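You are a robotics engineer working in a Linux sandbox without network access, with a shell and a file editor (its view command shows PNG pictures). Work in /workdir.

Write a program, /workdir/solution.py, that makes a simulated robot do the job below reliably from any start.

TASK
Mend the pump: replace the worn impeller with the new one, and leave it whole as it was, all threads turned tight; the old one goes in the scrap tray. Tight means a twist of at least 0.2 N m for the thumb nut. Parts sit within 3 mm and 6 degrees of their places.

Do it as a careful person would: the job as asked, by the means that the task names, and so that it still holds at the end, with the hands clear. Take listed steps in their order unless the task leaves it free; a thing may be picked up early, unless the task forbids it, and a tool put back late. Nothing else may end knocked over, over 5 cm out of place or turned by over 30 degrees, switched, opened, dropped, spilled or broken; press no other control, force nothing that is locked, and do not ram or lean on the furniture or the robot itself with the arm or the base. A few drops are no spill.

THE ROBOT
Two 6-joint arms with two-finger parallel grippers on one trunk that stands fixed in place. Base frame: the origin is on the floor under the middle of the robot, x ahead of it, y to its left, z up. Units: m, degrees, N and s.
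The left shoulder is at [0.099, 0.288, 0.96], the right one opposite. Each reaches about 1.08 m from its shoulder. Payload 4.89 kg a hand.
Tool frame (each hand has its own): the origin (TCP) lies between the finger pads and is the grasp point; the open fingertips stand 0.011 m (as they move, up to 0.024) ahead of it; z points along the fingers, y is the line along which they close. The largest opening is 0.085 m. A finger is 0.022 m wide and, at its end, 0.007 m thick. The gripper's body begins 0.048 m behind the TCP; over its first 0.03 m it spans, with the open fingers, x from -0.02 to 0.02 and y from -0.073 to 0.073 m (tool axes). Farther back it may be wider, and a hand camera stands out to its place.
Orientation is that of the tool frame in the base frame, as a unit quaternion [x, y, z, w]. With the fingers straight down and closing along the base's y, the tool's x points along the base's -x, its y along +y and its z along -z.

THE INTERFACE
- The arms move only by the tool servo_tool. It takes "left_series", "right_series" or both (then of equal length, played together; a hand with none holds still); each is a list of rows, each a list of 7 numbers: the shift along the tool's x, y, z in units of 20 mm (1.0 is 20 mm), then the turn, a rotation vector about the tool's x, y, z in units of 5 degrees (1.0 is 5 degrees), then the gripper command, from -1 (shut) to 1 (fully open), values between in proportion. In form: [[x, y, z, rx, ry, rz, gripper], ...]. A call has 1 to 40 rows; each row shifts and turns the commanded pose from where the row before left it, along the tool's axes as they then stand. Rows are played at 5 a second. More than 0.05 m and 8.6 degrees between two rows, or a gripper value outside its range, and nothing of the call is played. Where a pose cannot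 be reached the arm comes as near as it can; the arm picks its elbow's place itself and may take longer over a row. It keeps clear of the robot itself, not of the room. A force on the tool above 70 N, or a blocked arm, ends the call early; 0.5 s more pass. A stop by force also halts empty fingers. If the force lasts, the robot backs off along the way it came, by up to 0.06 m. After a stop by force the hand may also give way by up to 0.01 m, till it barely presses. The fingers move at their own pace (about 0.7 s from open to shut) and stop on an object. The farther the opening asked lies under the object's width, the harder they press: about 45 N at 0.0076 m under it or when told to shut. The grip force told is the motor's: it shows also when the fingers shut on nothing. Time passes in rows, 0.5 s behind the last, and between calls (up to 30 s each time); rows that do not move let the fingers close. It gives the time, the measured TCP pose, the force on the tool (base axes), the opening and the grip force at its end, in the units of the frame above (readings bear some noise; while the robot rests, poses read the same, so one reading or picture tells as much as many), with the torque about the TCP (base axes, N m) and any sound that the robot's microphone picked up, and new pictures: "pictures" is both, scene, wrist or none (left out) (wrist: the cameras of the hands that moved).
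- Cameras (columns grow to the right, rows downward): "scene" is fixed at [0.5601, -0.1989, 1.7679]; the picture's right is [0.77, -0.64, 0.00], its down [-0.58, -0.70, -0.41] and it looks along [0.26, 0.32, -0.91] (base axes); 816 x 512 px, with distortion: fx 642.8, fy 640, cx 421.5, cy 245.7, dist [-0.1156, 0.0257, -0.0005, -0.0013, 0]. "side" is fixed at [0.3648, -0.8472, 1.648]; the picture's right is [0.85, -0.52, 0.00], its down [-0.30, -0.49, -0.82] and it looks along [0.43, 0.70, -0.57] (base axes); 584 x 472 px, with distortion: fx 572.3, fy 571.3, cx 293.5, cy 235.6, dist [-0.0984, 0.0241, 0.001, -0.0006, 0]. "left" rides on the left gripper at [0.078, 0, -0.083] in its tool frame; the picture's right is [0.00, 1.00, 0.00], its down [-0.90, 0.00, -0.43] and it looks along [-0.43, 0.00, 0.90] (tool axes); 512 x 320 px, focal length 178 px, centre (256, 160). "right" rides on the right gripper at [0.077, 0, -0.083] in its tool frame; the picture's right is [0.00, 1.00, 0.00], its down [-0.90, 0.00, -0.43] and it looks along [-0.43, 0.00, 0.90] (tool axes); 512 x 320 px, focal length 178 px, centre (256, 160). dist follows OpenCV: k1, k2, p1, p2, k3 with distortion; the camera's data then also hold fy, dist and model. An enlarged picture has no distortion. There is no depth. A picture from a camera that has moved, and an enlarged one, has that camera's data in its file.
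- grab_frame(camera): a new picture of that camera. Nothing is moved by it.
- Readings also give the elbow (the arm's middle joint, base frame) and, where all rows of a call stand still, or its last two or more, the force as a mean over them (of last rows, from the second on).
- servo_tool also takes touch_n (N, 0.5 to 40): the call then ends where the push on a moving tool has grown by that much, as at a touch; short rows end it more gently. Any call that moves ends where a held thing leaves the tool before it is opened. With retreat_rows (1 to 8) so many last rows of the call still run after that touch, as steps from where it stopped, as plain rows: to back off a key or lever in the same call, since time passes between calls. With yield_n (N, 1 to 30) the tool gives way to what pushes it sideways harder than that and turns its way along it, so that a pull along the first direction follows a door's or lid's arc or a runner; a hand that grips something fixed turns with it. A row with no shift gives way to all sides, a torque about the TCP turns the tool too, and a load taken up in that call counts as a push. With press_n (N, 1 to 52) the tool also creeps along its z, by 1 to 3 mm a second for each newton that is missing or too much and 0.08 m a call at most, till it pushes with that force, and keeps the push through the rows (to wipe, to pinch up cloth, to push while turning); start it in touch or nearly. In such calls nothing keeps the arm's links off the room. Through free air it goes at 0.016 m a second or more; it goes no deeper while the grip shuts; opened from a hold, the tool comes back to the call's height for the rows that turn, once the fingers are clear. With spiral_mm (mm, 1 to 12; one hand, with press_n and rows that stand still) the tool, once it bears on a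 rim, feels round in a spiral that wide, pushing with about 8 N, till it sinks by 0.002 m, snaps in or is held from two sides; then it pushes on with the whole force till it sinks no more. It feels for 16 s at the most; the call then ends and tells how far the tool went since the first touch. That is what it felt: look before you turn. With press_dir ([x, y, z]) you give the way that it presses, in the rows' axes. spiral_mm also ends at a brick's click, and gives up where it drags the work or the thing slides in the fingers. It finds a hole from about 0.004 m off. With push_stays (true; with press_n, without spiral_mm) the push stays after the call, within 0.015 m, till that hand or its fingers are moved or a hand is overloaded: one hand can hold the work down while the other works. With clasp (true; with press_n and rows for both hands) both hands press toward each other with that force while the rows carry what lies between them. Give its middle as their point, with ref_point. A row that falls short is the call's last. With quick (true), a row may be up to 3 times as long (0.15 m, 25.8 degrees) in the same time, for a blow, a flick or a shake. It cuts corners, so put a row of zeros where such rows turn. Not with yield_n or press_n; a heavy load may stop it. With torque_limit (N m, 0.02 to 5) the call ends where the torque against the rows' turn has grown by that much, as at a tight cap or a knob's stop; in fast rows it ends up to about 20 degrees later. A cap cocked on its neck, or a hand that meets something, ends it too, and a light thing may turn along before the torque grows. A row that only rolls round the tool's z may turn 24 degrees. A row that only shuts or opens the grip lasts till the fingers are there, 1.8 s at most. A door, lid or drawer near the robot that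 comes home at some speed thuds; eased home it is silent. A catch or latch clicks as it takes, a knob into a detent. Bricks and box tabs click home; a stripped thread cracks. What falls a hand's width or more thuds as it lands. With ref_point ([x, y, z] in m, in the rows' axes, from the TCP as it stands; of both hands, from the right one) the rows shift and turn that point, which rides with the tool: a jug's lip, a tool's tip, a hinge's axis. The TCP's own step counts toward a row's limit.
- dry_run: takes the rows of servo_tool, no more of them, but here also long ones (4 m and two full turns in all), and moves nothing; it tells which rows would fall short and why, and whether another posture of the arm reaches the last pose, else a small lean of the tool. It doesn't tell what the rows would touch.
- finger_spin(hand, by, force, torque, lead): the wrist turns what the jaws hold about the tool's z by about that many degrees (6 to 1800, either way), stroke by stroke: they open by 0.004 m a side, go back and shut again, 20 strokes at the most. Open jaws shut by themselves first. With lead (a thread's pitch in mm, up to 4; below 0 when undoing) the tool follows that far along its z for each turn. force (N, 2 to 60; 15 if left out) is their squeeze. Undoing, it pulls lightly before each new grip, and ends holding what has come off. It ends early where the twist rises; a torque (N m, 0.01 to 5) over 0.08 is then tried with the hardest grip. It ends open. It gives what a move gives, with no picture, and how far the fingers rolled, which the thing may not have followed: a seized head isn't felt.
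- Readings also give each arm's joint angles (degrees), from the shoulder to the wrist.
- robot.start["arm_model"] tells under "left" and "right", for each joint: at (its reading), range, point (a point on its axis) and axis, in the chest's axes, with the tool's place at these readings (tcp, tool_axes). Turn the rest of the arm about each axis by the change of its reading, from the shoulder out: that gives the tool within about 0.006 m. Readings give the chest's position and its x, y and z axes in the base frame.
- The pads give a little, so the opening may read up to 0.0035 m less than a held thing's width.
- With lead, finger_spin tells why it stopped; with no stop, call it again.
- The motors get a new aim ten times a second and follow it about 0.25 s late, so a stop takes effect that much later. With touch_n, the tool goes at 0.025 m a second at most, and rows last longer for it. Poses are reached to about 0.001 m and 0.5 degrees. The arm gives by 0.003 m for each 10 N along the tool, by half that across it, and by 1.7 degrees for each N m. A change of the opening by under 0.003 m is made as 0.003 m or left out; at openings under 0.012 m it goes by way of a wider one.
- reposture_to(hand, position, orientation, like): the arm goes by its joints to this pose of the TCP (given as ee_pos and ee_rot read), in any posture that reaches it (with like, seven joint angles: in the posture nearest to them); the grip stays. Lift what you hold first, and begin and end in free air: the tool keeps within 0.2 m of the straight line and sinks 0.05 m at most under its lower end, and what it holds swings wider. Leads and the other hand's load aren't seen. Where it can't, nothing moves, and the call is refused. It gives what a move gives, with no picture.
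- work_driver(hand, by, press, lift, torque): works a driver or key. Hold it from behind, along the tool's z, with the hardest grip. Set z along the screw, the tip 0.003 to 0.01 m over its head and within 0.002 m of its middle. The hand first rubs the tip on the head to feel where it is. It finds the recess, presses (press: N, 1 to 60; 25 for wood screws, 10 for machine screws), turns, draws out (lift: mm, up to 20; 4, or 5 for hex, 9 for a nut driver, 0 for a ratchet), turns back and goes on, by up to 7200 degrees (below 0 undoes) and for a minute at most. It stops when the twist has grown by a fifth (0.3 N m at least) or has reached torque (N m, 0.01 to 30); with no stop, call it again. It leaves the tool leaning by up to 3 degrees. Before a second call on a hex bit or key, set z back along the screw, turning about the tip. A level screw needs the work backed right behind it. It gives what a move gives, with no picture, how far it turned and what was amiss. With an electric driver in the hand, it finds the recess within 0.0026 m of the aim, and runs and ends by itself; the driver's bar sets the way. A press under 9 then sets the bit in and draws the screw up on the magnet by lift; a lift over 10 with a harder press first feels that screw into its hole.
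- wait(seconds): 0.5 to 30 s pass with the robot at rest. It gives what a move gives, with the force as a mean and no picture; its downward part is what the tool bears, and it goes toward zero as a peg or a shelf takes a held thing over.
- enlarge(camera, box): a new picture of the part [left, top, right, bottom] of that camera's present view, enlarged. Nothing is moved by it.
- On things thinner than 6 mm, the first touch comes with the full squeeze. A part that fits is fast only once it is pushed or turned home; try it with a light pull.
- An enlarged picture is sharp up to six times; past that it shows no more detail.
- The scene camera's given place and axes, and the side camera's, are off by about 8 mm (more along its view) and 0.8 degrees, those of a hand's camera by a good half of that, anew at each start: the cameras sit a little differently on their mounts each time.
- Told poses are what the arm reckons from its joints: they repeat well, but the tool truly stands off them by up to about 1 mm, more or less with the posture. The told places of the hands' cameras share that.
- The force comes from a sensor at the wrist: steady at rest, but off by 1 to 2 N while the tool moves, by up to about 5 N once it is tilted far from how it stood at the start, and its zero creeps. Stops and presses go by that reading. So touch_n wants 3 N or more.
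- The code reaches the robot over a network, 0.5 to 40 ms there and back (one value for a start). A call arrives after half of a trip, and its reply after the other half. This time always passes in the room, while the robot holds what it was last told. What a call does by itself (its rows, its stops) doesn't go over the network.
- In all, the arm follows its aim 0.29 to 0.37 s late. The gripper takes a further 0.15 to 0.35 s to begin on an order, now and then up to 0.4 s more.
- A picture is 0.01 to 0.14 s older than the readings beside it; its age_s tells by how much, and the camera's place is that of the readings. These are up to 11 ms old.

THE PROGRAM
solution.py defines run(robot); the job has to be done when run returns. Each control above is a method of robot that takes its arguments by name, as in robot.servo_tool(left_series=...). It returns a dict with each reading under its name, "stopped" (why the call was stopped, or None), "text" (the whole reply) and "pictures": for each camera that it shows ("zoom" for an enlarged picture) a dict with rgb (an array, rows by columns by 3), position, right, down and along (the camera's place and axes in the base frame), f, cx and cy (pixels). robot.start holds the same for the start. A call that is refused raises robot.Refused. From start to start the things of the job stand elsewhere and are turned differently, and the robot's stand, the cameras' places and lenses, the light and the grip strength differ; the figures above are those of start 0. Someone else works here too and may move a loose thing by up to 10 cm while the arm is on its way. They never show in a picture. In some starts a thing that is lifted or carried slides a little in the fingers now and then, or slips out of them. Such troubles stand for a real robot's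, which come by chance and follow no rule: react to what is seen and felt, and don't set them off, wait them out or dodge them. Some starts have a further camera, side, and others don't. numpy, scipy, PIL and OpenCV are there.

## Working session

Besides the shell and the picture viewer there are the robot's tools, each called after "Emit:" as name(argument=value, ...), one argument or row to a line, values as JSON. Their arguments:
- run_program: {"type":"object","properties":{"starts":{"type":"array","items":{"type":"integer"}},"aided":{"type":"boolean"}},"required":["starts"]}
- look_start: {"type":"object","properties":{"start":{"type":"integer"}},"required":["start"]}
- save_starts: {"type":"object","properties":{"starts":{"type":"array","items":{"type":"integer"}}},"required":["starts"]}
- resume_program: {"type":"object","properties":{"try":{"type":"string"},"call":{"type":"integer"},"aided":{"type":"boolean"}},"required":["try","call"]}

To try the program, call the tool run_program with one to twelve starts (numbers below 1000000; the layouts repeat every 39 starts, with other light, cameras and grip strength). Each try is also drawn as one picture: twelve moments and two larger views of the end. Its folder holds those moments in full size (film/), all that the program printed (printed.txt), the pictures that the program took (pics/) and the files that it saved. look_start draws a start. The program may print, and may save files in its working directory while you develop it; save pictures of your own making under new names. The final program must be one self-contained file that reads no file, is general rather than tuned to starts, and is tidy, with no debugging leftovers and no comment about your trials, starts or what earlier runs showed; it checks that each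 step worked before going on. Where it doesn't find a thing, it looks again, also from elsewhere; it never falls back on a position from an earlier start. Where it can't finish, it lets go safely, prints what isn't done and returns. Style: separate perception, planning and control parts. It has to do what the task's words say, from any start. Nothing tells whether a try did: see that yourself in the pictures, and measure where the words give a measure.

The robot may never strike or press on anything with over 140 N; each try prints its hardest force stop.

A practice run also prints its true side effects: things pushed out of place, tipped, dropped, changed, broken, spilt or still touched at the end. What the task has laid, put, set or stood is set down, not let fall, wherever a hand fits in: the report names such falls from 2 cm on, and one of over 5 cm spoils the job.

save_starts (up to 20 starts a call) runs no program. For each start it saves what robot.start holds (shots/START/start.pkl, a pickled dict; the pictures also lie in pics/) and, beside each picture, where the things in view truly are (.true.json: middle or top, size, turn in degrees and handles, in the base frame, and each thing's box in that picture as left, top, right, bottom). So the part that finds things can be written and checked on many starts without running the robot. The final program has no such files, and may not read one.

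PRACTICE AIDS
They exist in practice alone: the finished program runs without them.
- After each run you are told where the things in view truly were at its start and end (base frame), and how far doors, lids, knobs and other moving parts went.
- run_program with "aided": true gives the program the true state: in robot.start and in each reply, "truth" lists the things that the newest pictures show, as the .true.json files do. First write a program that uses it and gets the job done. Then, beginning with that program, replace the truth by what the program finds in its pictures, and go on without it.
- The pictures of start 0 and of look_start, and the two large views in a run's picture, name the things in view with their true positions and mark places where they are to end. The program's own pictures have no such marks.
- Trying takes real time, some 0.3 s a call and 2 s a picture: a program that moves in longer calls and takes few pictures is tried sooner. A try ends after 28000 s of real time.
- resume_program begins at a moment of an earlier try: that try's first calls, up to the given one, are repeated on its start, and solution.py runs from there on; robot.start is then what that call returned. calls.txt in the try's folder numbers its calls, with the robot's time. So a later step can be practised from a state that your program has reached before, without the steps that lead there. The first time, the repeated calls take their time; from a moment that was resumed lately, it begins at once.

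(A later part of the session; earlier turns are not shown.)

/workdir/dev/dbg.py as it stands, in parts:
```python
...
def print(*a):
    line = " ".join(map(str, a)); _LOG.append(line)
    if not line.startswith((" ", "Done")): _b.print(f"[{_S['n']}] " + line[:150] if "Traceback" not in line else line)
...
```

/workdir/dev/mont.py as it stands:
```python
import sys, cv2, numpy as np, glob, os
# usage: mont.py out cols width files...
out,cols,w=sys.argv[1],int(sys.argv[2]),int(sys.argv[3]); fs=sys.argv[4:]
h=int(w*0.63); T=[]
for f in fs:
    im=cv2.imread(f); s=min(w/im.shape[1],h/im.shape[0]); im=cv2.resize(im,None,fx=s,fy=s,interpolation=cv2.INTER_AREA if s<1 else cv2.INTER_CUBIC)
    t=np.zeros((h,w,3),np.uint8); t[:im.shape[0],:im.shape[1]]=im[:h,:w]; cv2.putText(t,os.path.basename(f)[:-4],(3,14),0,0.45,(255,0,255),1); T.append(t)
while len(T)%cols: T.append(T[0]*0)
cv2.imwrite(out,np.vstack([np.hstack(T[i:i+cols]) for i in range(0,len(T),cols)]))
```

```bash
cd /workdir; awk '/#345 /,/#445 /' runs/013_start89/log.txt | grep -v "miss " | cut -c1-220 | sed 's/screw_down>run_down/sd>rd/; s/tighten_nuts>/tn>/'
```

```text
  #345 t645 l 15r {'torque_limit': 0.15} p[885.9  49.4 834.9] yaw176.0 lean0.0 j7 -168 gap26.4 F[-0.7  0.1  4.3] Tz0.020 sd>rd>tighten_stroke
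  #346 t646 l 1r  p[885.9  49.4 834.9] yaw175.9 lean0.1 j7 -168 gap35.1 F[-0.1 -0.8  0.5] Tz0.000 sd>rd>regrip_nut>set_fingers
  #347 t650 l 16r  p[884.9  49.5 833.8] yaw152.0 lean0.2 j7 168 gap35.1 F[-0.9 -0.7 -0.4] Tz0.000 sd>rd>regrip_nut
  #348 t652 l 1r  p[884.9  49.5 834.2] yaw152.1 lean0.2 j7 168 gap26.4 F[-0.5 -0.9  0.6] Tz-0.020 sd>rd>regrip_nut>shut_on>set_fingers
  #349 t655 l 15r {'torque_limit': 0.15} p[884.7  49.4 833.4] yaw175.9 lean0.3 j7 -168 gap26.4 F[ 0.3 -1.7  4.4] Tz0.010 sd>rd>tighten_stroke
  #350 t657 l 1r  p[884.7  49.5 831.8] yaw176.1 lean0.3 j7 -168 gap35.1 F[-0.5 -0.7 -0.2] Tz-0.010 sd>rd>regrip_nut>set_fingers
  #351 t660 l 16r  p[884.9  49.  832.9] yaw152.1 lean0.1 j7 168 gap35.1 F[-1.5 -1.2  0. ] Tz-0.020 sd>rd>regrip_nut
  #352 t662 l 1r  p[885.   49.2 833.3] yaw152.1 lean0.0 j7 168 gap26.7 F[-0.4 -0.1  0.7] Tz-0.010 sd>rd>regrip_nut>shut_on>set_fingers
  #353 t666 l 15r {'torque_limit': 0.15} p[885.2  49.5 832.3] yaw176.0 lean0.1 j7 -168 gap26.7 F[ 0.2 -0.1  4.2] Tz0.020 sd>rd>tighten_stroke
  #354 t667 l 1r  p[885.2  49.5 832.3] yaw175.8 lean0.1 j7 -168 gap35.7 F[-0.1 -0.6  0. ] Tz-0.010 sd>rd>regrip_nut>set_fingers
  #355 t671 l 16r  p[885.3  49.7 831.8] yaw152.5 lean0.3 j7 168 gap35.7 F[ 0.1 -0.1 -0.7] Tz-0.010 sd>rd>regrip_nut
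  #356 t672 l 1r  p[885.3  49.4 832. ] yaw152.5 lean0.2 j7 168 gap26.7 F[-0.1 -1.4 -0.2] Tz0.010 sd>rd>regrip_nut>shut_on>set_fingers
  #357 t676 l 15r {'torque_limit': 0.15} p[885.2  49.4 830.9] yaw176.1 lean0.2 j7 -168 gap26.7 F[-0.9 -0.4  4. ] Tz0.000 sd>rd>tighten_stroke
  #358 t678 l 1r  p[885.   49.9 829.1] yaw176.2 lean0.1 j7 -168 gap35.7 F[-0.9 -0.7  0.2] Tz-0.010 sd>rd>regrip_nut>set_fingers
  #359 t681 l 15r  p[885.4  49.2 831. ] yaw152.5 lean0.2 j7 168 gap35.7 F[-0.7 -0.7 -0.3] Tz-0.020 sd>rd>regrip_nut
  #360 t682 l 1r  p[885.4  49.  831.5] yaw152.5 lean0.1 j7 168 gap26.7 F[-0.8 -1.9 -0.2] Tz0.000 sd>rd>regrip_nut>shut_on>set_fingers
  #361 t686 l 15r {'torque_limit': 0.15} p[885.5  49.2 830.5] yaw176.3 lean0.1 j7 -168 gap26.7 F[-0.4 -1.8  3.7] Tz0.010 sd>rd>tighten_stroke
  #362 t687 l 1r  p[885.3  49.3 828.5] yaw176.3 lean0.2 j7 -168 gap35.7 F[-0.2 -0.8  0.4] Tz0.000 sd>rd>regrip_nut>set_fingers
  #363 t691 l 15r  p[884.8  49.5 829.6] yaw152.5 lean0.2 j7 168 gap35.7 F[ 0.4 -0.8  0. ] Tz-0.020 sd>rd>regrip_nut
  #364 t692 l 1r  p[885.   49.4 829.7] yaw152.5 lean0.2 j7 168 gap26.4 F[ 0.1 -1.  -0.1] Tz-0.010 sd>rd>regrip_nut>shut_on>set_fingers
  #365 t696 l 15r {'torque_limit': 0.15} p[884.9  49.6 828.8] yaw175.9 lean0.2 j7 -168 gap26.4 F[-0.9 -0.7  4.2] Tz0.000 sd>rd>tighten_stroke
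  #366 t697 l 1r  p[884.9  49.4 826.9] yaw176.4 lean0.3 j7 -168 gap35.1 F[-0.3 -0.9  0.4] Tz-0.020 sd>rd>regrip_nut>set_fingers
  #367 t701 l 15r  p[885.   49.1 829.5] yaw152.5 lean0.2 j7 168 gap35.1 F[-0.3 -0.6  0. ] Tz-0.030 sd>rd>regrip_nut
  #368 t702 l 1r  p[884.9  49.3 828.7] yaw152.1 lean0.2 j7 168 gap26.4 F[-0.2 -0.5  0.2] Tz-0.030 sd>rd>regrip_nut>shut_on>set_fingers
  #369 t707 l 15r {'torque_limit': 0.15} p[884.7  49.7 827.7] yaw-119.2 lean0.2 j7 -104 gap26.4 F[ 0.4 -0.9  0.9] Tz-0.110 sd>rd>tighten_stroke STOP row 13 (left hand): torque
  #370 t708 l 1r  p[884.7  49.7 827.6] yaw-119.1 lean0.2 j7 -103 gap35.1 F[-0.2 -0.9 -0.1] Tz-0.010 sd>rd>set_fingers
  #371 t709 l 3r  p[885.   49.5 857.6] yaw-119.1 lean0.2 j7 -103 gap35.1 F[-0.9 -1.3  0.4] Tz-0.020 screw_down>check_seated>back_off>move
  #372 t710 l 2r  p[882.9  50.4 886.4] yaw-119.1 lean0.2 j7 -103 gap35.1 F[ 0.5 -0.9 -0.4] Tz-0.020 screw_down>check_seated>travel>move
  #373 t714 l 14r  p[883.1  50.3 889.1] yaw-15.4 lean0.2 j7 0 gap35.1 F[-0.1 -1.2 -0.1] Tz-0.030 screw_down>check_seated>travel>move
  #374 enlarge {'camera': 'left', 'box': [206, 132, 292, 185]} screw_down>check_seated>view
      truth pump cover [0.879, 0.109, 0.821] yaw -90.0 tilt 1 foot [0.795, 0.847]
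      truth thumb nut [0.885, 0.05, 0.809] yaw 179.0 tilt 0 foot [0.801, 0.818]
    find NUT guess [884.8  49.3 799.8  -0.    0.    0.1] -> [883.1  49.9 801.8   0.2   1.9   0.1] share 0.95 (0.1s)
    check_seated NUT [-0.  -0.  -0.5 -0.  -0.2 -0. ] share 0.80
Done: screw down the second nut.
  #375 t715 l 1r  p[883.1  50.3 889.1] yaw-15.5 lean0.2 j7 0 gap42.3 F[-0.6 -1.3  0.2] Tz-0.020 sd>rd>reach_for_nut>approach>set_fingers
  #376 t717 l 4r  p[884.3 170.2 890.7] yaw-8.0 lean0.3 j7 -0 gap42.3 F[ 0.3 -0.9  0.1] Tz-0.010 sd>rd>reach_for_nut>approach>travel>move
  #377 enlarge {'camera': 'left', 'box': [206, 131, 292, 184]} sd>rd>reach_for_nut>approach>sight>view
    find NUT guess [884.6 169.3 801.6   0.    0.    0.1] -> [884.2 169.1 802.5  -0.    0.    0.1] share 0.85 (0.1s)
  #378 t718 l 1r  p[884.3 169.8 890.6] yaw-8.0 lean0.3 j7 -0 gap35.1 F[ 0.1 -0.7  0.1] Tz-0.010 sd>rd>reach_for_nut>set_fingers
  #379 t720 l 4r  p[884.1 169.  852. ] yaw-8.0 lean0.3 j7 0 gap35.1 F[-1.1 -1.1  0.6] Tz0.000 sd>rd>reach_for_nut>reach_down>settle>move
  #380 t722 l 6r {'touch_n': 5.0} p[884.6 168.9 831.5] yaw-8.0 lean0.3 j7 0 gap35.1 F[-0.3 -0.5  0.2] Tz0.000 sd>rd>reach_for_nut>reach_down>feel
  #381 t724 l 8r  p[884.7 168.9 831.7] yaw160.4 lean0.1 j7 168 gap35.1 F[ 0.1 -1.5 -0.2] Tz-0.010 sd>rd>regrip_nut
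  #382 t725 l 1r  p[884.9 169.2 831.8] yaw160.4 lean0.2 j7 168 gap26.7 F[ 0.6 -0.2  0.3] Tz0.010 sd>rd>regrip_nut>shut_on>set_fingers
  #383 t729 l 15r {'torque_limit': 0.15} p[884.7 169.6 830.7] yaw-175.8 lean0.1 j7 -168 gap26.7 F[-0.5  0.1  5. ] Tz0.080 sd>rd>tighten_stroke
  #384 t731 l 1r  p[884.7 169.6 830.7] yaw-175.9 lean0.1 j7 -168 gap35.7 F[-0.4 -0.2  0.6] Tz0.000 sd>rd>regrip_nut>set_fingers
  #385 t735 l 15r  p[884.9 169.5 830.2] yaw160.2 lean0.2 j7 168 gap35.7 F[-1.  -1.3  0. ] Tz-0.010 sd>rd>regrip_nut
  #386 t736 l 1r  p[884.9 169.5 830.2] yaw160.2 lean0.1 j7 168 gap26.7 F[-1.  -0.7  0.7] Tz-0.020 sd>rd>regrip_nut>shut_on>set_fingers
  #387 t738 l 15r {'torque_limit': 0.15} p[884.9 169.4 830. ] yaw111.6 lean0.1 j7 120 gap26.7 F[-1.6 -0.7  1.9] Tz-0.160 sd>rd>tighten_stroke STOP row 4 (left hand): torque
  #388 t739 l 1r  p[884.8 169.4 830. ] yaw111.8 lean0.3 j7 120 gap35.7 F[-0.3 -1.1  0.1] Tz-0.030 sd>rd>set_fingers
  #389 t740 l 3r  p[885.1 169.3 860.2] yaw111.8 lean0.1 j7 120 gap35.7 F[-0.9 -0.7 -0.2] Tz-0.040 screw_down>check_seated>back_off>move
  #390 t741 l 2r  p[885.1 169.2 886.6] yaw111.8 lean0.1 j7 120 gap35.7 F[-0.9 -1.1 -0.2] Tz-0.030 screw_down>check_seated>travel>move
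  #391 t745 l 16r  p[884.9 169.  889.2] yaw-7.8 lean0.0 j7 0 gap35.7 F[-0.7 -1.1 -0.4] Tz-0.030 screw_down>check_seated>travel>move
  #392 enlarge {'camera': 'left', 'box': [207, 130, 292, 183]} screw_down>check_seated>view
      truth thumb nut [0.885, 0.17, 0.81] yaw 35.0 tilt 0 foot [0.801, 0.818]
    find NUT guess [884.6 169.3 799.8  -0.    0.    0.1] -> [883.5 170.  801.9   1.    1.6   0.1] share 0.89 (0.1s)
    check_seated NUT [ 0.   0.   0.5 -0.6  0.2 -0. ] share 0.83
Done: screw down the first nut.
  #393 t746 l 1r  p[884.9 169.  889.2] yaw-7.8 lean0.0 j7 0 gap42.9 F[-0.7 -1.2 -0.5] Tz-0.020 tn>tighten>reach_for_nut>approach>set_fingers
  #394 t748 l 2r  p[884.9 169.  889.2] yaw-7.8 lean0.0 j7 0 gap42.9 F[-0.7 -1.1 -0.1] Tz-0.030 tn>tighten>reach_for_nut>approach>travel>move
  #395 enlarge {'camera': 'left', 'box': [207, 130, 293, 183]} tn>tighten>reach_for_nut>approach>sight>view
    find NUT guess [884.6 169.3 799.8   0.    0.    0.1] -> [884.9 169.6 799.8   0.    0.    0.1] share 0.76 (0.1s)
  #396 t749 l 1r  p[884.9 169.  889.2] yaw-7.8 lean0.0 j7 0 gap35.7 F[-0.6 -1.  -0.2] Tz-0.030 tn>tighten>reach_for_nut>set_fingers
  #397 t750 l 4r  p[884.9 169.3 849.8] yaw-7.8 lean0.0 j7 0 gap35.7 F[-1.   0.   0.2] Tz-0.010 tn>tighten>reach_for_nut>reach_down>settle>move
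  #398 t752 l 6r {'touch_n': 5.0} p[884.8 168.9 829.6] yaw-7.8 lean0.0 j7 0 gap35.7 F[-0.4 -0.5  0.4] Tz0.000 tn>tighten>reach_for_nut>reach_down>feel
  #399 t754 l 5r  p[884.8 168.9 829.3] yaw82.1 lean0.1 j7 90 gap35.7 F[-1.1 -0.5  0. ] Tz0.010 tn>tighten>regrip_nut
  #400 t755 l 1r  p[884.7 168.9 829.4] yaw82.1 lean0.2 j7 90 gap26.7 F[-1.5 -0.4  0.1] Tz0.020 tn>tighten>regrip_nut>shut_on>set_fingers
  #401 t764 l 38r {'torque_limit': 0.32} p[884.4 169.6 829. ] yaw-33.0 lean0.4 j7 -25 gap26.4 F[ 0.1 -0.7 -0.6] Tz-0.160 tn>tighten>tighten STOP row 27 (left hand): torque
  #402 t766 l 1r  p[884.4 169.6 829. ] yaw-32.5 lean0.3 j7 -24 gap35.1 F[-0.3 -1.1 -0.5] Tz-0.020 tn>tighten>regrip_nut>set_fingers
  #403 t768 l 6r  p[884.6 169.4 828.5] yaw82.5 lean0.2 j7 90 gap35.1 F[ 0.  -1.   0.2] Tz0.000 tn>tighten>regrip_nut
  #404 t769 l 1r  p[884.6 169.3 829.1] yaw82.5 lean0.2 j7 91 gap26.7 F[ 1.7 -1.9 -0.1] Tz0.040 tn>tighten>regrip_nut>shut_on>set_fingers
  #405 t770 l 38r {'torque_limit': 0.32} p[884.6 169.2 829. ] yaw81.2 lean0.2 j7 89 gap26.7 F[-0.6 -0.9 -0.2] Tz-0.210 tn>tighten>tighten STOP row 2 (left hand): torque
  #406 t771 l 1r  p[884.6 169.2 829.1] yaw81.8 lean0.2 j7 90 gap35.7 F[-1.  -1.1 -0.1] Tz-0.010 tn>tighten>set_fingers
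  #407 t773 l 4r  p[884.6 169.2 859. ] yaw82.3 lean0.2 j7 90 gap35.7 F[-1.2 -1.  -0.6] Tz-0.040 tn>tighten>check_seated>back_off>move
  #408 t774 l 2r  p[885.  169.1 886.4] yaw82.3 lean0.2 j7 90 gap35.7 F[-0.7 -0.4 -0.4] Tz-0.030 tn>tighten>check_seated>travel>move
  #409 t777 l 13r  p[884.8 168.9 888.8] yaw-7.7 lean0.2 j7 0 gap35.7 F[-0.5 -1.1 -0.2] Tz-0.020 tn>tighten>check_seated>travel>move
  #410 enlarge {'camera': 'left', 'box': [207, 130, 292, 183]} tn>tighten>check_seated>view
      truth thumb nut [0.885, 0.17, 0.81] yaw -60.0 tilt 0 foot [0.801, 0.818]
    find NUT guess [884.6 169.3 799.8  -0.    0.    0.1] -> [884.1 170.  801.    1.8   1.    0.1] share 0.88 (0.1s)
    check_seated NUT [-0.   0.   1.5 -1.1 -2.1 -0. ] share 0.80
  #411 t778 l 1r  p[884.8 168.9 888.8] yaw-7.7 lean0.2 j7 0 gap42.9 F[-0.6 -0.8 -0.2] Tz-0.030 tn>tighten>reach_for_nut>approach>set_fingers
  #412 t780 l 4r  p[882.9  50.1 888.6] yaw-15.7 lean0.3 j7 0 gap42.9 F[-0.8 -1.3  0.1] Tz-0.020 tn>tighten>reach_for_nut>approach>travel>move
  #413 enlarge {'camera': 'left', 'box': [206, 132, 292, 186]} tn>tighten>reach_for_nut>approach>sight>view
    find NUT guess [884.8  49.3 799.8   0.    0.    0.1] -> [884.4  49.7 799.8  -0.    0.    0.1] share 0.85 (0.1s)
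  #414 t781 l 1r  p[883.   50.5 888.8] yaw-15.6 lean0.2 j7 0 gap35.7 F[-0.9 -1.1  0.2] Tz0.000 tn>tighten>reach_for_nut>set_fingers
  #415 t783 l 4r  p[884.9  50.  848.9] yaw-15.6 lean0.2 j7 0 gap35.7 F[-0.5 -0.8  0.1] Tz-0.020 tn>tighten>reach_for_nut>reach_down>settle>move
  #416 t785 l 6r {'touch_n': 5.0} p[884.6  50.1 828.7] yaw-15.6 lean0.2 j7 0 gap35.7 F[-0.8 -0.8  1.3] Tz-0.020 tn>tighten>reach_for_nut>reach_down>feel
  #417 t786 l 5r  p[884.9  49.3 829.5] yaw74.7 lean0.1 j7 90 gap35.7 F[-0.2 -0.3  0.5] Tz-0.040 tn>tighten>regrip_nut
  #418 t788 l 1r  p[884.6  49.4 829. ] yaw74.7 lean0.2 j7 90 gap26.7 F[-3.4 -0.3  2. ] Tz-0.010 tn>tighten>regrip_nut>shut_on>set_fingers
  #419 t790 l 38r {'torque_limit': 0.32} p[884.6  49.5 828.9] yaw58.4 lean0.1 j7 74 gap26.1 F[-0.4 -1.2  0.2] Tz-0.290 tn>tighten>tighten STOP row 6 (left hand): torque
  #420 t791 l 1r  p[884.7  49.5 828.9] yaw59.0 lean0.1 j7 75 gap35.1 F[-0.5 -1.  -0.2] Tz-0.020 tn>tighten>regrip_nut>set_fingers
  #421 t792 l 2r  p[884.6  49.6 828.9] yaw75.0 lean0.1 j7 91 gap35.1 F[-0.8 -1.6 -0.5] Tz-0.020 tn>tighten>regrip_nut
  #422 t793 l 1r  p[884.7  49.6 829.1] yaw75.0 lean0.1 j7 91 gap26.7 F[-0.6 -1.1 -0.3] Tz-0.010 tn>tighten>regrip_nut>shut_on>set_fingers
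  #423 t795 l 38r {'torque_limit': 0.32} p[884.7  49.6 829. ] yaw58.3 lean0.1 j7 74 gap26.1 F[-0.1 -1.   0.3] Tz-0.290 tn>tighten>tighten STOP row 6 (left hand): torque
  #424 t796 l 1r  p[884.7  49.6 829. ] yaw58.9 lean0.1 j7 74 gap35.1 F[-0.3 -0.9  0.1] Tz-0.030 tn>tighten>regrip_nut>set_fingers
  #425 t797 l 2r  p[884.7  49.7 829. ] yaw74.9 lean0.1 j7 90 gap35.1 F[-0.3 -0.4 -0.2] Tz-0.010 tn>tighten>regrip_nut
  #426 t798 l 1r  p[884.7  49.7 829.2] yaw74.9 lean0.1 j7 90 gap26.7 F[ 0.1 -0.7 -0.3] Tz0.010 tn>tighten>regrip_nut>shut_on>set_fingers
  #427 t800 l 38r {'torque_limit': 0.32} p[884.8  49.7 829.1] yaw58.3 lean0.1 j7 74 gap26.1 F[-0.4 -0.7  0.1] Tz-0.280 tn>tighten>tighten STOP row 6 (left hand): torque
  #428 t802 l 1r  p[884.8  49.7 829.2] yaw58.9 lean0.1 j7 74 gap35.1 F[-0.2 -0.7 -0.2] Tz-0.010 tn>tighten>regrip_nut>set_fingers
  #429 t803 l 2r  p[884.7  49.7 829.1] yaw75.0 lean0.1 j7 91 gap35.1 F[-0.9 -0.6 -0.1] Tz-0.010 tn>tighten>regrip_nut
  #430 t804 l 1r  p[884.7  49.8 829.2] yaw75.0 lean0.1 j7 91 gap26.7 F[ 1.  -1.3  0. ] Tz0.010 tn>tighten>regrip_nut>shut_on>set_fingers
  #431 t806 l 38r {'torque_limit': 0.32} p[884.8  49.8 829.2] yaw58.3 lean0.1 j7 74 gap26.1 F[-0.8 -1.  -0.6] Tz-0.280 tn>tighten>tighten STOP row 6 (left hand): torque
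  #432 t808 l 1r  p[884.8  49.8 829.2] yaw58.8 lean0.1 j7 74 gap35.1 F[-0.5 -0.6 -0.5] Tz-0.020 tn>tighten>regrip_nut>set_fingers
  #433 t809 l 2r  p[884.8  49.8 829.2] yaw74.9 lean0.1 j7 90 gap35.1 F[-0.9 -1.4 -0.7] Tz-0.020 tn>tighten>regrip_nut
  #434 t810 l 1r  p[884.7  49.8 829.3] yaw74.9 lean0.1 j7 90 gap26.7 F[ 1.8 -2.3 -0.4] Tz0.020 tn>tighten>regrip_nut>shut_on>set_fingers
  #435 t812 l 38r {'torque_limit': 0.32} p[884.6  49.4 829.2] yaw58.7 lean0.1 j7 74 gap26.1 F[-1.  -0.6 -0.3] Tz-0.300 tn>tighten>tighten STOP row 6 (left hand): torque
  #436 t813 l 1r  p[884.6  49.4 829.3] yaw59.3 lean0.1 j7 75 gap35.1 F[-0.6 -0.8 -0.9] Tz-0.010 tn>tighten>regrip_nut>set_fingers
  #437 t814 l 2r  p[884.6  49.4 829.3] yaw75.2 lean0.1 j7 91 gap35.1 F[-0.3 -0.5 -0.7] Tz-0.030 tn>tighten>regrip_nut
  #438 t816 l 1r  p[884.6  49.4 829.4] yaw75.2 lean0.1 j7 91 gap26.7 F[-2.4 -0.1  1.4] Tz-0.030 tn>tighten>regrip_nut>shut_on>set_fingers
  #439 t818 l 38r {'torque_limit': 0.32} p[884.6  49.5 829.4] yaw58.0 lean0.1 j7 74 gap26.1 F[-0.6 -0.5  0.5] Tz-0.260 tn>tighten>tighten STOP row 6 (left hand): torque
Setback: the second nut does not get tight.
  #440 t819 l 1r  p[884.6  49.5 829.4] yaw58.6 lean0.1 j7 74 gap35.1 F[-0.6 -0.5  0.1] Tz-0.020 recover>set_fingers
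  #441 t820 l 3r  p[884.7  49.2 859.4] yaw59.1 lean0.1 j7 75 gap35.1 F[-0.9 -0.6 -0.2] Tz-0.040 recover>back_off>move
  #442 t821 l 1r  p[884.7  49.2 859.2] yaw59.1 lean0.1 j7 75 gap42.0 F[-0.9 -0.6 -0.4] Tz-0.040 tn>tighten>reach_for_nut>approach>set_fingers
  #443 t822 l 2r  p[884.1  49.9 885.3] yaw59.6 lean0.1 j7 75 gap42.3 F[-0.7 -0.7  0. ] Tz-0.030 tn>tighten>reach_for_nut>approach>travel>move
  #444 t825 l 10r  p[884.2 169.6 889.1] yaw-7.5 lean0.3 j7 0 gap42.0 F[-1.4 -1.   0.4] Tz-0.020 tn>tighten>reach_for_nut>approach>travel>move
  #445 enlarge {'camera': 'left', 'box': [206, 131, 292, 184]} tn>tighten>reach_for_nut>approach>sight>view
```

View /workdir/runs/013_start79/film.png

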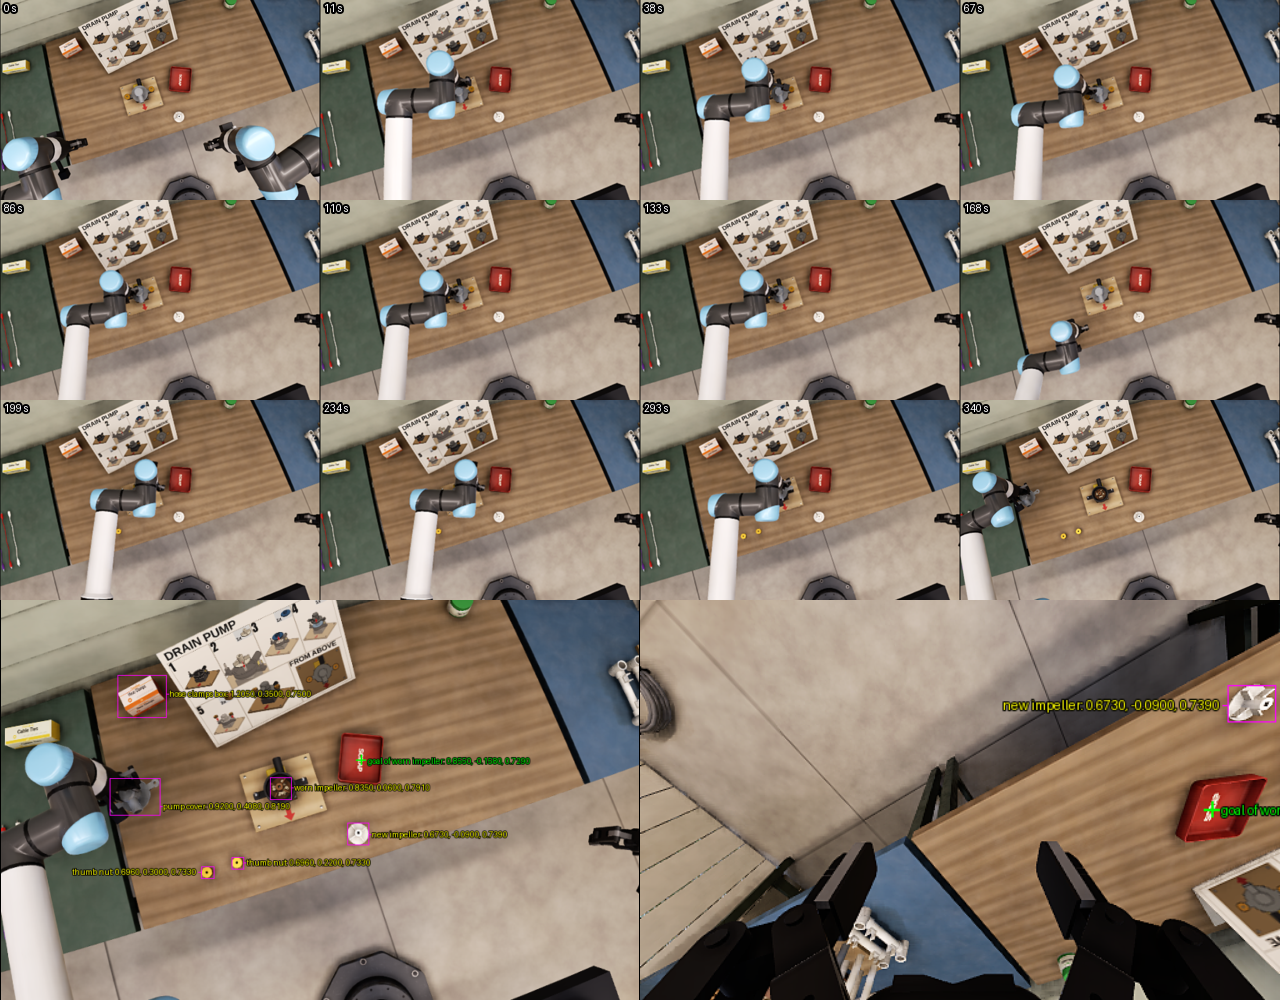

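```bash
cd /workdir; ls runs/013_start79/pics | tail -12; ls runs/013_start79/film; grep -n "lift>feel" runs/01[23]_*/printed.txt runs/013_*/log.txt | grep "gap4[12]" | grep take_off | cut -c1-175
```

```text
156_zoom.json
156_zoom.png
161_zoom.json
161_zoom.png
165_zoom.json
165_zoom.png
172_zoom.json
172_zoom.png
179_zoom.json
179_zoom.png
186_zoom.json
186_zoom.png
00_0s.png
01_11s.png
02_38s.png
03_67s.png
04_86s.png
05_110s.png
06_133s.png
07_168s.png
08_199s.png
09_234s.png
10_293s.png
11_340s.png
runs/012_start10/printed.txt:218:  #134 t291 l 5r {'touch_n': 15} p[885.6 109.2 870.5] yaw0.5 lean0.0 j7 12 gap42.1 F[-0.5  0.1 -0.6] Tz-0.020 take_off>take>grasp>lift>feel
runs/012_start11/printed.txt:216:  #134 t287 l 5r {'touch_n': 15} p[884.1 109.4 871.5] yaw0.3 lean0.3 j7 12 gap42.0 F[ 0.3 -0.6 -1.9] Tz-0.040 take_off>take>grasp>lift>feel
runs/012_start12/printed.txt:223:  #136 t283 l 5r {'touch_n': 15} p[834.3  59.  870.7] yaw-0.0 lean0.4 j7 16 gap42.0 F[ 0.6 -0.6 -0.7] Tz-0.020 take_off>take>grasp>lift>feel
runs/012_start14/printed.txt:219:  #135 t282 l 5r {'touch_n': 15} p[835.3 159.1 871.6] yaw0.2 lean0.2 j7 9 gap42.2 F[-0.1 -0.4 -1. ] Tz-0.010 take_off>take>grasp>lift>feel
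runs/012_start15/printed.txt:216:  #134 t294 l 5r {'touch_n': 15} p[834.5 109.8 871.7] yaw0.1 lean0.3 j7 13 gap42.0 F[-0.5 -0.9 -0.5] Tz-0.010 take_off>take>grasp>lift>feel
runs/012_start17/printed.txt:219:  #134 t288 l 5r {'touch_n': 15} p[834.7 159.8 870.3] yaw0.5 lean0.2 j7 10 gap42.0 F[ 0.2 -0.2 -0.4] Tz-0.010 take_off>take>grasp>lift>feel
runs/012_start19/printed.txt:221:  #136 t284 l 5r {'touch_n': 15} p[884.7 259.6 871.4] yaw0.5 lean0.2 j7 2 gap42.0 F[-0.3 -0.4 -1.1] Tz-0.010 take_off>take>grasp>lift>feel
runs/012_start2/printed.txt:217:  #134 t284 l 5r {'touch_n': 15} p[834.9 159.  870.4] yaw0.5 lean0.3 j7 10 gap41.9 F[ 0.5  0.3 -0.9] Tz-0.020 take_off>take>grasp>lift>feel
runs/012_start4/printed.txt:220:  #135 t293 l 5r {'touch_n': 15} p[885.7 110.7 872.1] yaw-0.1 lean0.2 j7 12 gap42.0 F[-0.4  0.7  0.1] Tz0.020 take_off>take>grasp>lift>feel
runs/012_start6/printed.txt:216:  #134 t284 l 5r {'touch_n': 15} p[835.4 110.2 870.4] yaw0.2 lean0.1 j7 13 gap42.0 F[ 0.3 -0.3 -0.8] Tz0.020 take_off>take>grasp>lift>feel
runs/012_start7/printed.txt:217:  #134 t287 l 5r {'touch_n': 15} p[835.  160.8 871.5] yaw0.6 lean0.1 j7 10 gap42.1 F[ 0.1  0.2 -0.7] Tz-0.010 take_off>take>grasp>lift>feel
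runs/013_start39/log.txt:229:  #136 t288 l 5r {'touch_n': 15} p[834.9 158.9 868.6] yaw0.2 lean0.3 j7 10 gap42.1 F[ 0.2 -0.3 -0.7] Tz-0.030 take_off>take>grasp>lift>feel
runs/013_start40/log.txt:250:  #148 t310 l 5r {'touch_n': 15} p[835.9  60.2 870.9] yaw0.6 lean0.5 j7 16 gap42.0 F[-0.1 -0.5 -1.2] Tz0.000 take_off>take>grasp>lift>feel
runs/013_start44/log.txt:253:  #150 t310 l 5r {'touch_n': 15} p[835.  109.6 870.8] yaw0.3 lean0.2 j7 13 gap42.0 F[-0.1  0.2 -0.9] Tz0.000 take_off>take>grasp>lift>feel
runs/013_start49/log.txt:225:  #134 t289 l 5r {'touch_n': 15} p[884.9 109.3 871.2] yaw-0.0 lean0.1 j7 12 gap41.9 F[-0.5  0.1 -1.1] Tz-0.020 take_off>take>grasp>lift>feel
runs/013_start54/log.txt:229:  #136 t279 l 5r {'touch_n': 15} p[835.7 108.8 871.4] yaw0.5 lean0.3 j7 13 gap42.0 F[ 0.1  0.1 -1.6] Tz0.010 take_off>take>grasp>lift>feel
runs/013_start55/log.txt:227:  #135 t290 l 5r {'touch_n': 15} p[834.1 157.4 870.7] yaw0.1 lean0.2 j7 9 gap42.0 F[ 0.5 -0.3 -0.9] Tz-0.010 take_off>take>grasp>lift>feel
runs/013_start57/log.txt:225:  #134 t282 l 5r {'touch_n': 15} p[836.2 160.4 870.8] yaw0.1 lean0.3 j7 9 gap41.9 F[ 0.   0.6 -0.5] Tz-0.040 take_off>take>grasp>lift>feel
runs/013_start79/log.txt:227:  #135 t292 l 5r {'touch_n': 15} p[836.3  59.4 871.3] yaw0.2 lean0.2 j7 16 gap42.0 F[-0.2  0.1 -1.2] Tz0.000 take_off>take>grasp>lift>feel
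runs/013_start8/log.txt:257:  #150 t320 l 5r {'touch_n': 15} p[885.  209.  871.1] yaw-0.0 lean0.5 j7 5 gap41.9 F[-0.2  0.  -0.7] Tz0.000 take_off>take>grasp>lift>feel
runs/013_start84/log.txt:226:  #135 t284 l 5r {'touch_n': 15} p[835.6 109.3 869.1] yaw0.2 lean0.1 j7 13 gap42.2 F[ 0.7  0.  -0.5] Tz-0.030 take_off>take>grasp>lift>feel
runs/013_start89/log.txt:238:  #137 t288 l 5r {'touch_n': 15} p[886.  108.9 870.2] yaw0.1 lean0.3 j7 12 gap42.0 F[-0.2 -1.2 -1.7] Tz-0.030 take_off>take>grasp>lift>feel
runs/013_start94/log.txt:226:  #134 t293 l 5r {'touch_n': 15} p[836.2 160.2 869.7] yaw0.2 lean0.2 j7 9 gap42.0 F[ 0.3  0.  -0.5] Tz0.000 take_off>take>grasp>lift>feel
```

```bash
cd /workdir; python3 dev/mont.py dev/m.png 2 760 runs/013_start79/pics/156_zoom.png runs/013_start79/pics/165_zoom.png runs/013_start79/pics/172_zoom.png runs/013_start79/pics/186_zoom.png; ls runs/013_start79/pics | grep png | tail -8; grep -n "find COVER\|grasp COVER" runs/013_start79/log.txt; grep -h "truth pump cover\|truth inlet" runs/013_start79/log.txt | head -20; grep -c "" runs/013_start79/calls.txt
```

```text
102_zoom.png
151_zoom.png
156_zoom.png
161_zoom.png
165_zoom.png
172_zoom.png
179_zoom.png
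186_zoom.png
218:    find COVER guess [835.   59.9 795.5   0.    0.    0.1] -> [834.9  59.2 795.6  -0.    0.    0.2] share 0.72 (1.4s)
225:    grasp COVER [ 0.3  0.3  0.  -0.   0.  -0.5] share 0.64
      truth pump cover [0.829, 0.06, 0.821] yaw -90.0 tilt 0 foot [0.796, 0.846]
      truth inlet plate [0.835, 0.06, 0.799] yaw -90.0 tilt 0 foot [0.787, 0.812]
      truth pump cover [0.828, 0.06, 0.821] yaw -90.0 tilt 0 foot [0.796, 0.847]
      truth pump cover [0.828, 0.059, 0.821] yaw -90.0 tilt 0 foot [0.796, 0.846]
      truth pump cover [0.819, 0.28, 0.805] yaw -90.0 tilt 0 foot [0.78, 0.83]
      truth pump cover [0.739, 0.419, 0.804] yaw -75.0 tilt 0 foot [0.779, 0.829]
      truth pump cover [0.919, 0.407, 0.804] yaw -75.0 tilt 0 foot [0.779, 0.829]
155
```

View /workdir/dev/m.png

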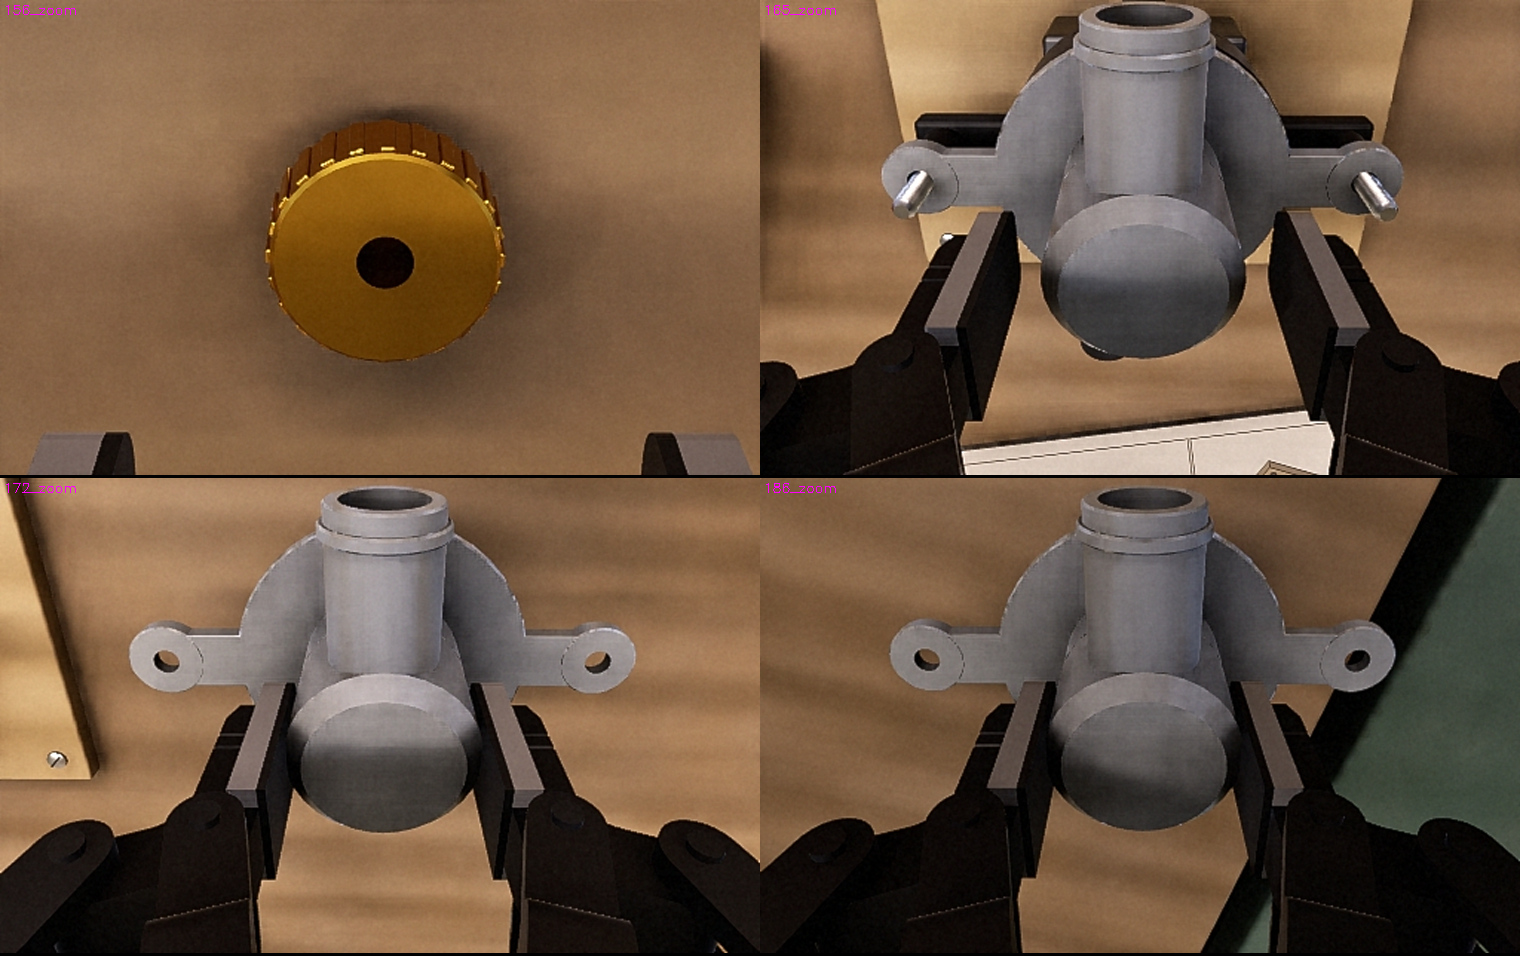

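```bash
cd /workdir; cat > solution.py <<'EOF'
import numpy as np
def run(robot):
    def go(rows, **k):
        r = robot.servo_tool(left_series=rows, **k)
        print(np.round(np.array(r["left_ee_pos"])*1000,1), r["left_finger_gap"], r["left_wrist_force"], r["stopped"])
        return r
    def look(cam):
        r = robot.grab_frame(camera=cam)
        for t in r.get("truth") or []:
            if "centre" in t and ("plate" in t["name"] or "cover" in t["name"]): print("   ", cam, t["name"], t["centre"], t.get("tilt"), t.get("foot_top_z"))
    o = 0.058/0.0425-1
    go([[0,0,0,0,0,0,o]])
    go([[0,0,-1.5,0,0,0,o]]*2); look("left"); look("scene")
    go([[0,0,1.5,0,0,0,o]]+[[0,0,.3,0,0,0,o]]*5)
    go([[0,0,0,0,0,0,-1]])
    go([[0,0,-.25,0,0,0,-1]]*6); look("left")
    go([[0,0,-1,0,0,0,-1]]*2+[[0,1.5,0,0,0,0,-1]]*4); look("left"); look("scene")
    go([[0,0,.2,0,0,0,-1]]*22, touch_n=5); look("left")
EOF
```

```text
(no output)
```

Emit:
resume_program(
  try="013_start79",
  call=141,
  aided=true,
)

```text
start 79: the program ran to its end; ended at 323 s after 13 calls; force stops 0; side effects: pump cover is still touched; picture: runs/014_start79/film.png
truly, at the start (base frame, m): new impeller middle [0.673, -0.09, 0.739], turned -26.0 degrees; pump cover middle [0.829, 0.06, 0.821], turned -90.0 degrees; thumb nut middle [0.835, 0.12, 0.809], turned -90.0 degrees; thumb nut middle [0.835, 0.0, 0.809], turned -90.0 degrees; scrap tray top [0.855, -0.158, 0.729], turned 157.0 degrees
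truly, at the end (base frame, m): new impeller middle [0.673, -0.09, 0.739], turned -26.0 degrees; pump cover middle [0.82, 0.401, 0.759], turned -90.0 degrees; thumb nut middle [0.696, 0.22, 0.733], turned -54.0 degrees; thumb nut middle [0.696, 0.3, 0.733], turned -46.0 degrees; worn impeller middle [0.835, 0.06, 0.791], turned -90.0 degrees; scrap tray top [0.855, -0.158, 0.729], turned 157.0 degrees; hose clamps box middle [1.205, 0.35, 0.75], turned -78.0 degrees
[826.4 280.2 785.1] 0.0585 [0.1, 0.5, 0.4] None
[825.2 280.3 844.9] 0.0585 [-0.4, 0.1, -0.5] None
    left pump cover [0.819, 0.28, 0.759] 0 [0.734, 0.784]
    scene pump cover [0.819, 0.28, 0.759] 0 [0.734, 0.784]
[826.5 279.9 785.1] 0.0585 [0.0, 0.2, 0.1] None
[826.5 279.8 785.1] 0.042 [0.1, 0.2, 0.2] None
[826.5 280.3 815. ] 0.042 [-0.3, 0.4, -0.9] None
    left pump cover [0.819, 0.28, 0.789] 0 [0.764, 0.814]
[826.5 400.4 855.5] 0.042 [0.1, -0.2, -0.9] None
    left pump cover [0.819, 0.4, 0.829] 0 [0.804, 0.854]
    scene pump cover [0.819, 0.401, 0.829] 0 [0.804, 0.854]
[826.6 400.6 785.2] 0.042 [-0.4, 0.0, 1.2] stopped in row 20 (left hand): the force on the tool changed by as much as was asked; the commanded pose now lies on the row's line, as far along as the tool got
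    left pump cover [0.82, 0.401, 0.759] 0 [0.734, 0.784]
```

```bash
cd /workdir; cat > solution.py <<'EOF'
import numpy as np
def run(robot):
    def go(rows, **k):
        r = robot.servo_tool(left_series=rows, **k)
        print(np.round(np.array(r["left_ee_pos"])*1000,1), r["left_finger_gap"], r["left_wrist_force"], r["stopped"])
        return r
    def look(cam):
        r = robot.grab_frame(camera=cam)
        for t in r.get("truth") or []:
            if "centre" in t and ("plate" in t["name"] or "cover" in t["name"] or "worn" in t["name"]): print("   ", cam, t["name"], t["centre"], t.get("tilt"), t.get("foot_top_z"))
    o = 0.058/0.0425-1
    go([[0,0,1.5,0,0,0,o]]+[[0.01,-0.01,.29,0,0,0,o]]*5)
    go([[0,0,0,0,0,0,-1]])
    for i in range(6):
        go([[0,0,-.1,0,0,0,-1]]*2)
    go([[0,0,-1,0,0,0,-1]]*2+[[0,1.5,0,0,0,0,-1]]*4); look("left"); look("scene")
EOF
```

```text
(no output)
```

Emit:
resume_program(
  try="013_start79",
  call=129,
  aided=true,
)

```text
start 79: the program ran to its end; ended at 294 s after 11 calls; force stops 0; side effects: pump cover is still touched; picture: runs/015_start79/film.png
truly, at the start (base frame, m): new impeller middle [0.673, -0.09, 0.739], turned -26.0 degrees; pump cover middle [0.829, 0.06, 0.821], turned -90.0 degrees; thumb nut middle [0.835, 0.12, 0.809], turned -90.0 degrees; thumb nut middle [0.835, 0.0, 0.809], turned -90.0 degrees; scrap tray top [0.855, -0.158, 0.729], turned 157.0 degrees
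truly, at the end (base frame, m): new impeller middle [0.673, -0.09, 0.739], turned -26.0 degrees; pump cover middle [0.828, 0.18, 0.885], turned -90.0 degrees; thumb nut middle [0.696, 0.22, 0.733], turned -54.0 degrees; thumb nut middle [0.696, 0.3, 0.733], turned -46.0 degrees; worn impeller middle [0.835, 0.06, 0.791], turned -90.0 degrees; scrap tray top [0.855, -0.158, 0.729], turned 157.0 degrees; leaflet middle [1.137, 0.003, 0.858], turned -80.0 degrees; scrap tray middle [0.855, -0.158, 0.737], turned 157.0 degrees; hose clamps box middle [1.205, 0.35, 0.75], turned -78.0 degrees
[834.8  59.9 848. ] 0.058 [0.0, -0.2, 0.2] None
[835.   59.9 847.9] 0.042 [0.7, -0.2, -0.1] None
[834.8  59.7 851.1] 0.042 [-0.1, -0.1, -1.2] None
[835.1  59.8 855.1] 0.042 [-0.3, 0.8, -1.2] None
[834.9  59.9 859.2] 0.042 [0.0, 0.2, -1.0] None
[835.2  59.9 863.8] 0.042 [-0.2, 0.1, -1.0] None
[835.2  60.  867.1] 0.042 [-0.1, 0.4, -1.1] None
[834.1  59.5 871.6] 0.042 [-0.3, 0.3, -0.7] None
[833.9 179.4 911.7] 0.042 [-0.2, 0.2, -0.7] None
    left pump cover [0.828, 0.18, 0.885] 0 [0.86, 0.91]
    left worn impeller [0.835, 0.06, 0.791] 0 [0.777, 0.805]
    scene pump cover [0.828, 0.18, 0.885] 0 [0.86, 0.91]
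    scene worn impeller [0.835, 0.06, 0.791] 0 [0.777, 0.805]
```

```bash
cd /workdir; ls runs/013_start55/o3[12]* runs/013_start57/o2[789]* ; python3 - <<'EOF'
import glob,json
fs=sorted(glob.glob('/workdir/runs/013_start55/pics/*'))
print([f.split('/')[-1] for f in fs][-40:])
from PIL import Image
print(Image.open([f for f in fs if f.endswith('zoom.png')][-1]).size)
EOF
```

```text
runs/013_start55/o314_067_NUT.jpg
runs/013_start55/o318_068_NUT.jpg
runs/013_start55/o321_069_graspNUT.jpg
runs/013_start55/o327_070_heldNUT.jpg
runs/013_start57/o275_063_NUT.jpg
runs/013_start57/o278_064_NUT.jpg
runs/013_start57/o281_065_graspNUT.jpg
runs/013_start57/o287_066_heldNUT.jpg
['319_zoom.json', '319_zoom.png', '349_zoom.json', '349_zoom.png', '352_zoom.json', '352_zoom.png', '360_left.json', '360_left.png', '364_zoom.json', '364_zoom.png', '367_zoom.json', '367_zoom.png', '374_zoom.json', '374_zoom.png', '392_zoom.json', '392_zoom.png', '394_zoom.json', '394_zoom.png', '397_zoom.json', '397_zoom.png', '403_zoom.json', '403_zoom.png', '406_zoom.json', '406_zoom.png', '412_zoom.json', '412_zoom.png', '415_zoom.json', '415_zoom.png', '421_zoom.json', '421_zoom.png', '425_zoom.json', '425_zoom.png', '431_zoom.json', '431_zoom.png', '434_zoom.json', '434_zoom.png', '440_zoom.json', '440_zoom.png', '443_zoom.json', '443_zoom.png']
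(512, 320)
```

```bash
cd /workdir/runs; python3 ../dev/mont.py ../dev/m.png 3 520 013_start55/pics/{360_left,364_zoom,367_zoom,374_zoom,392_zoom,394_zoom}.png 013_start57/o2{75,78,81,87}_*.jpg 013_start57/o3[0-3]*held*.jpg | head; sed -n '/#314 /,/#350 /p' 013_start55/log.txt | grep "truth\|find\|held\|grasp N\|Setback" | cut -c1-200
```

```text
      truth thumb nut [0.752, 0.293, 0.733] yaw 55.0 tilt 180 foot [0.725, 0.742]
    find NUT guess [784.9 202.2 724.4   0.    0.    6. ] -> [750.2 288.8 724.   -0.    0.    6. ] share 0.73 (0.3s)
    find NUT guess [750.2 288.8 724.4   0.    0.    6. ] -> [749.8 292.8 724.4   0.   -0.    6. ] share 0.62 (0.1s)
    grasp NUT [-1.   0.7 -0.  -0.  -0.  -0. ] share 0.62
      truth thumb nut [0.837, 0.098, 0.836] yaw 46.0 tilt 180 foot [0.828, 0.845]
    held NUT at [ 0.1  0.  29.6] change [-1.2 -0.1  4.9  0.   1.8  0. ] share 0.79 (2.7s)
Setback: the fingers did not get hold of the second nut.
      truth thumb nut [0.835, 0.1, 0.81] yaw 44.0 tilt 180 foot [0.801, 0.818]
    find NUT guess [834.6  98.2 806.9   0.    0.    0.1] -> [828.   99.7 812.5  -0.   -0.    0.1] share 0.64 (0.1s)
    find NUT guess [828.   99.7 812.5   0.    0.    0.1] -> [827.3  99.9 813.5   0.   -0.    0.1] share 0.61 (0.1s)
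    grasp NUT [ 1.7 -0.7  0.   0.   0.  -0. ] share 0.30
Setback: the second nut is not between the fingers.
```

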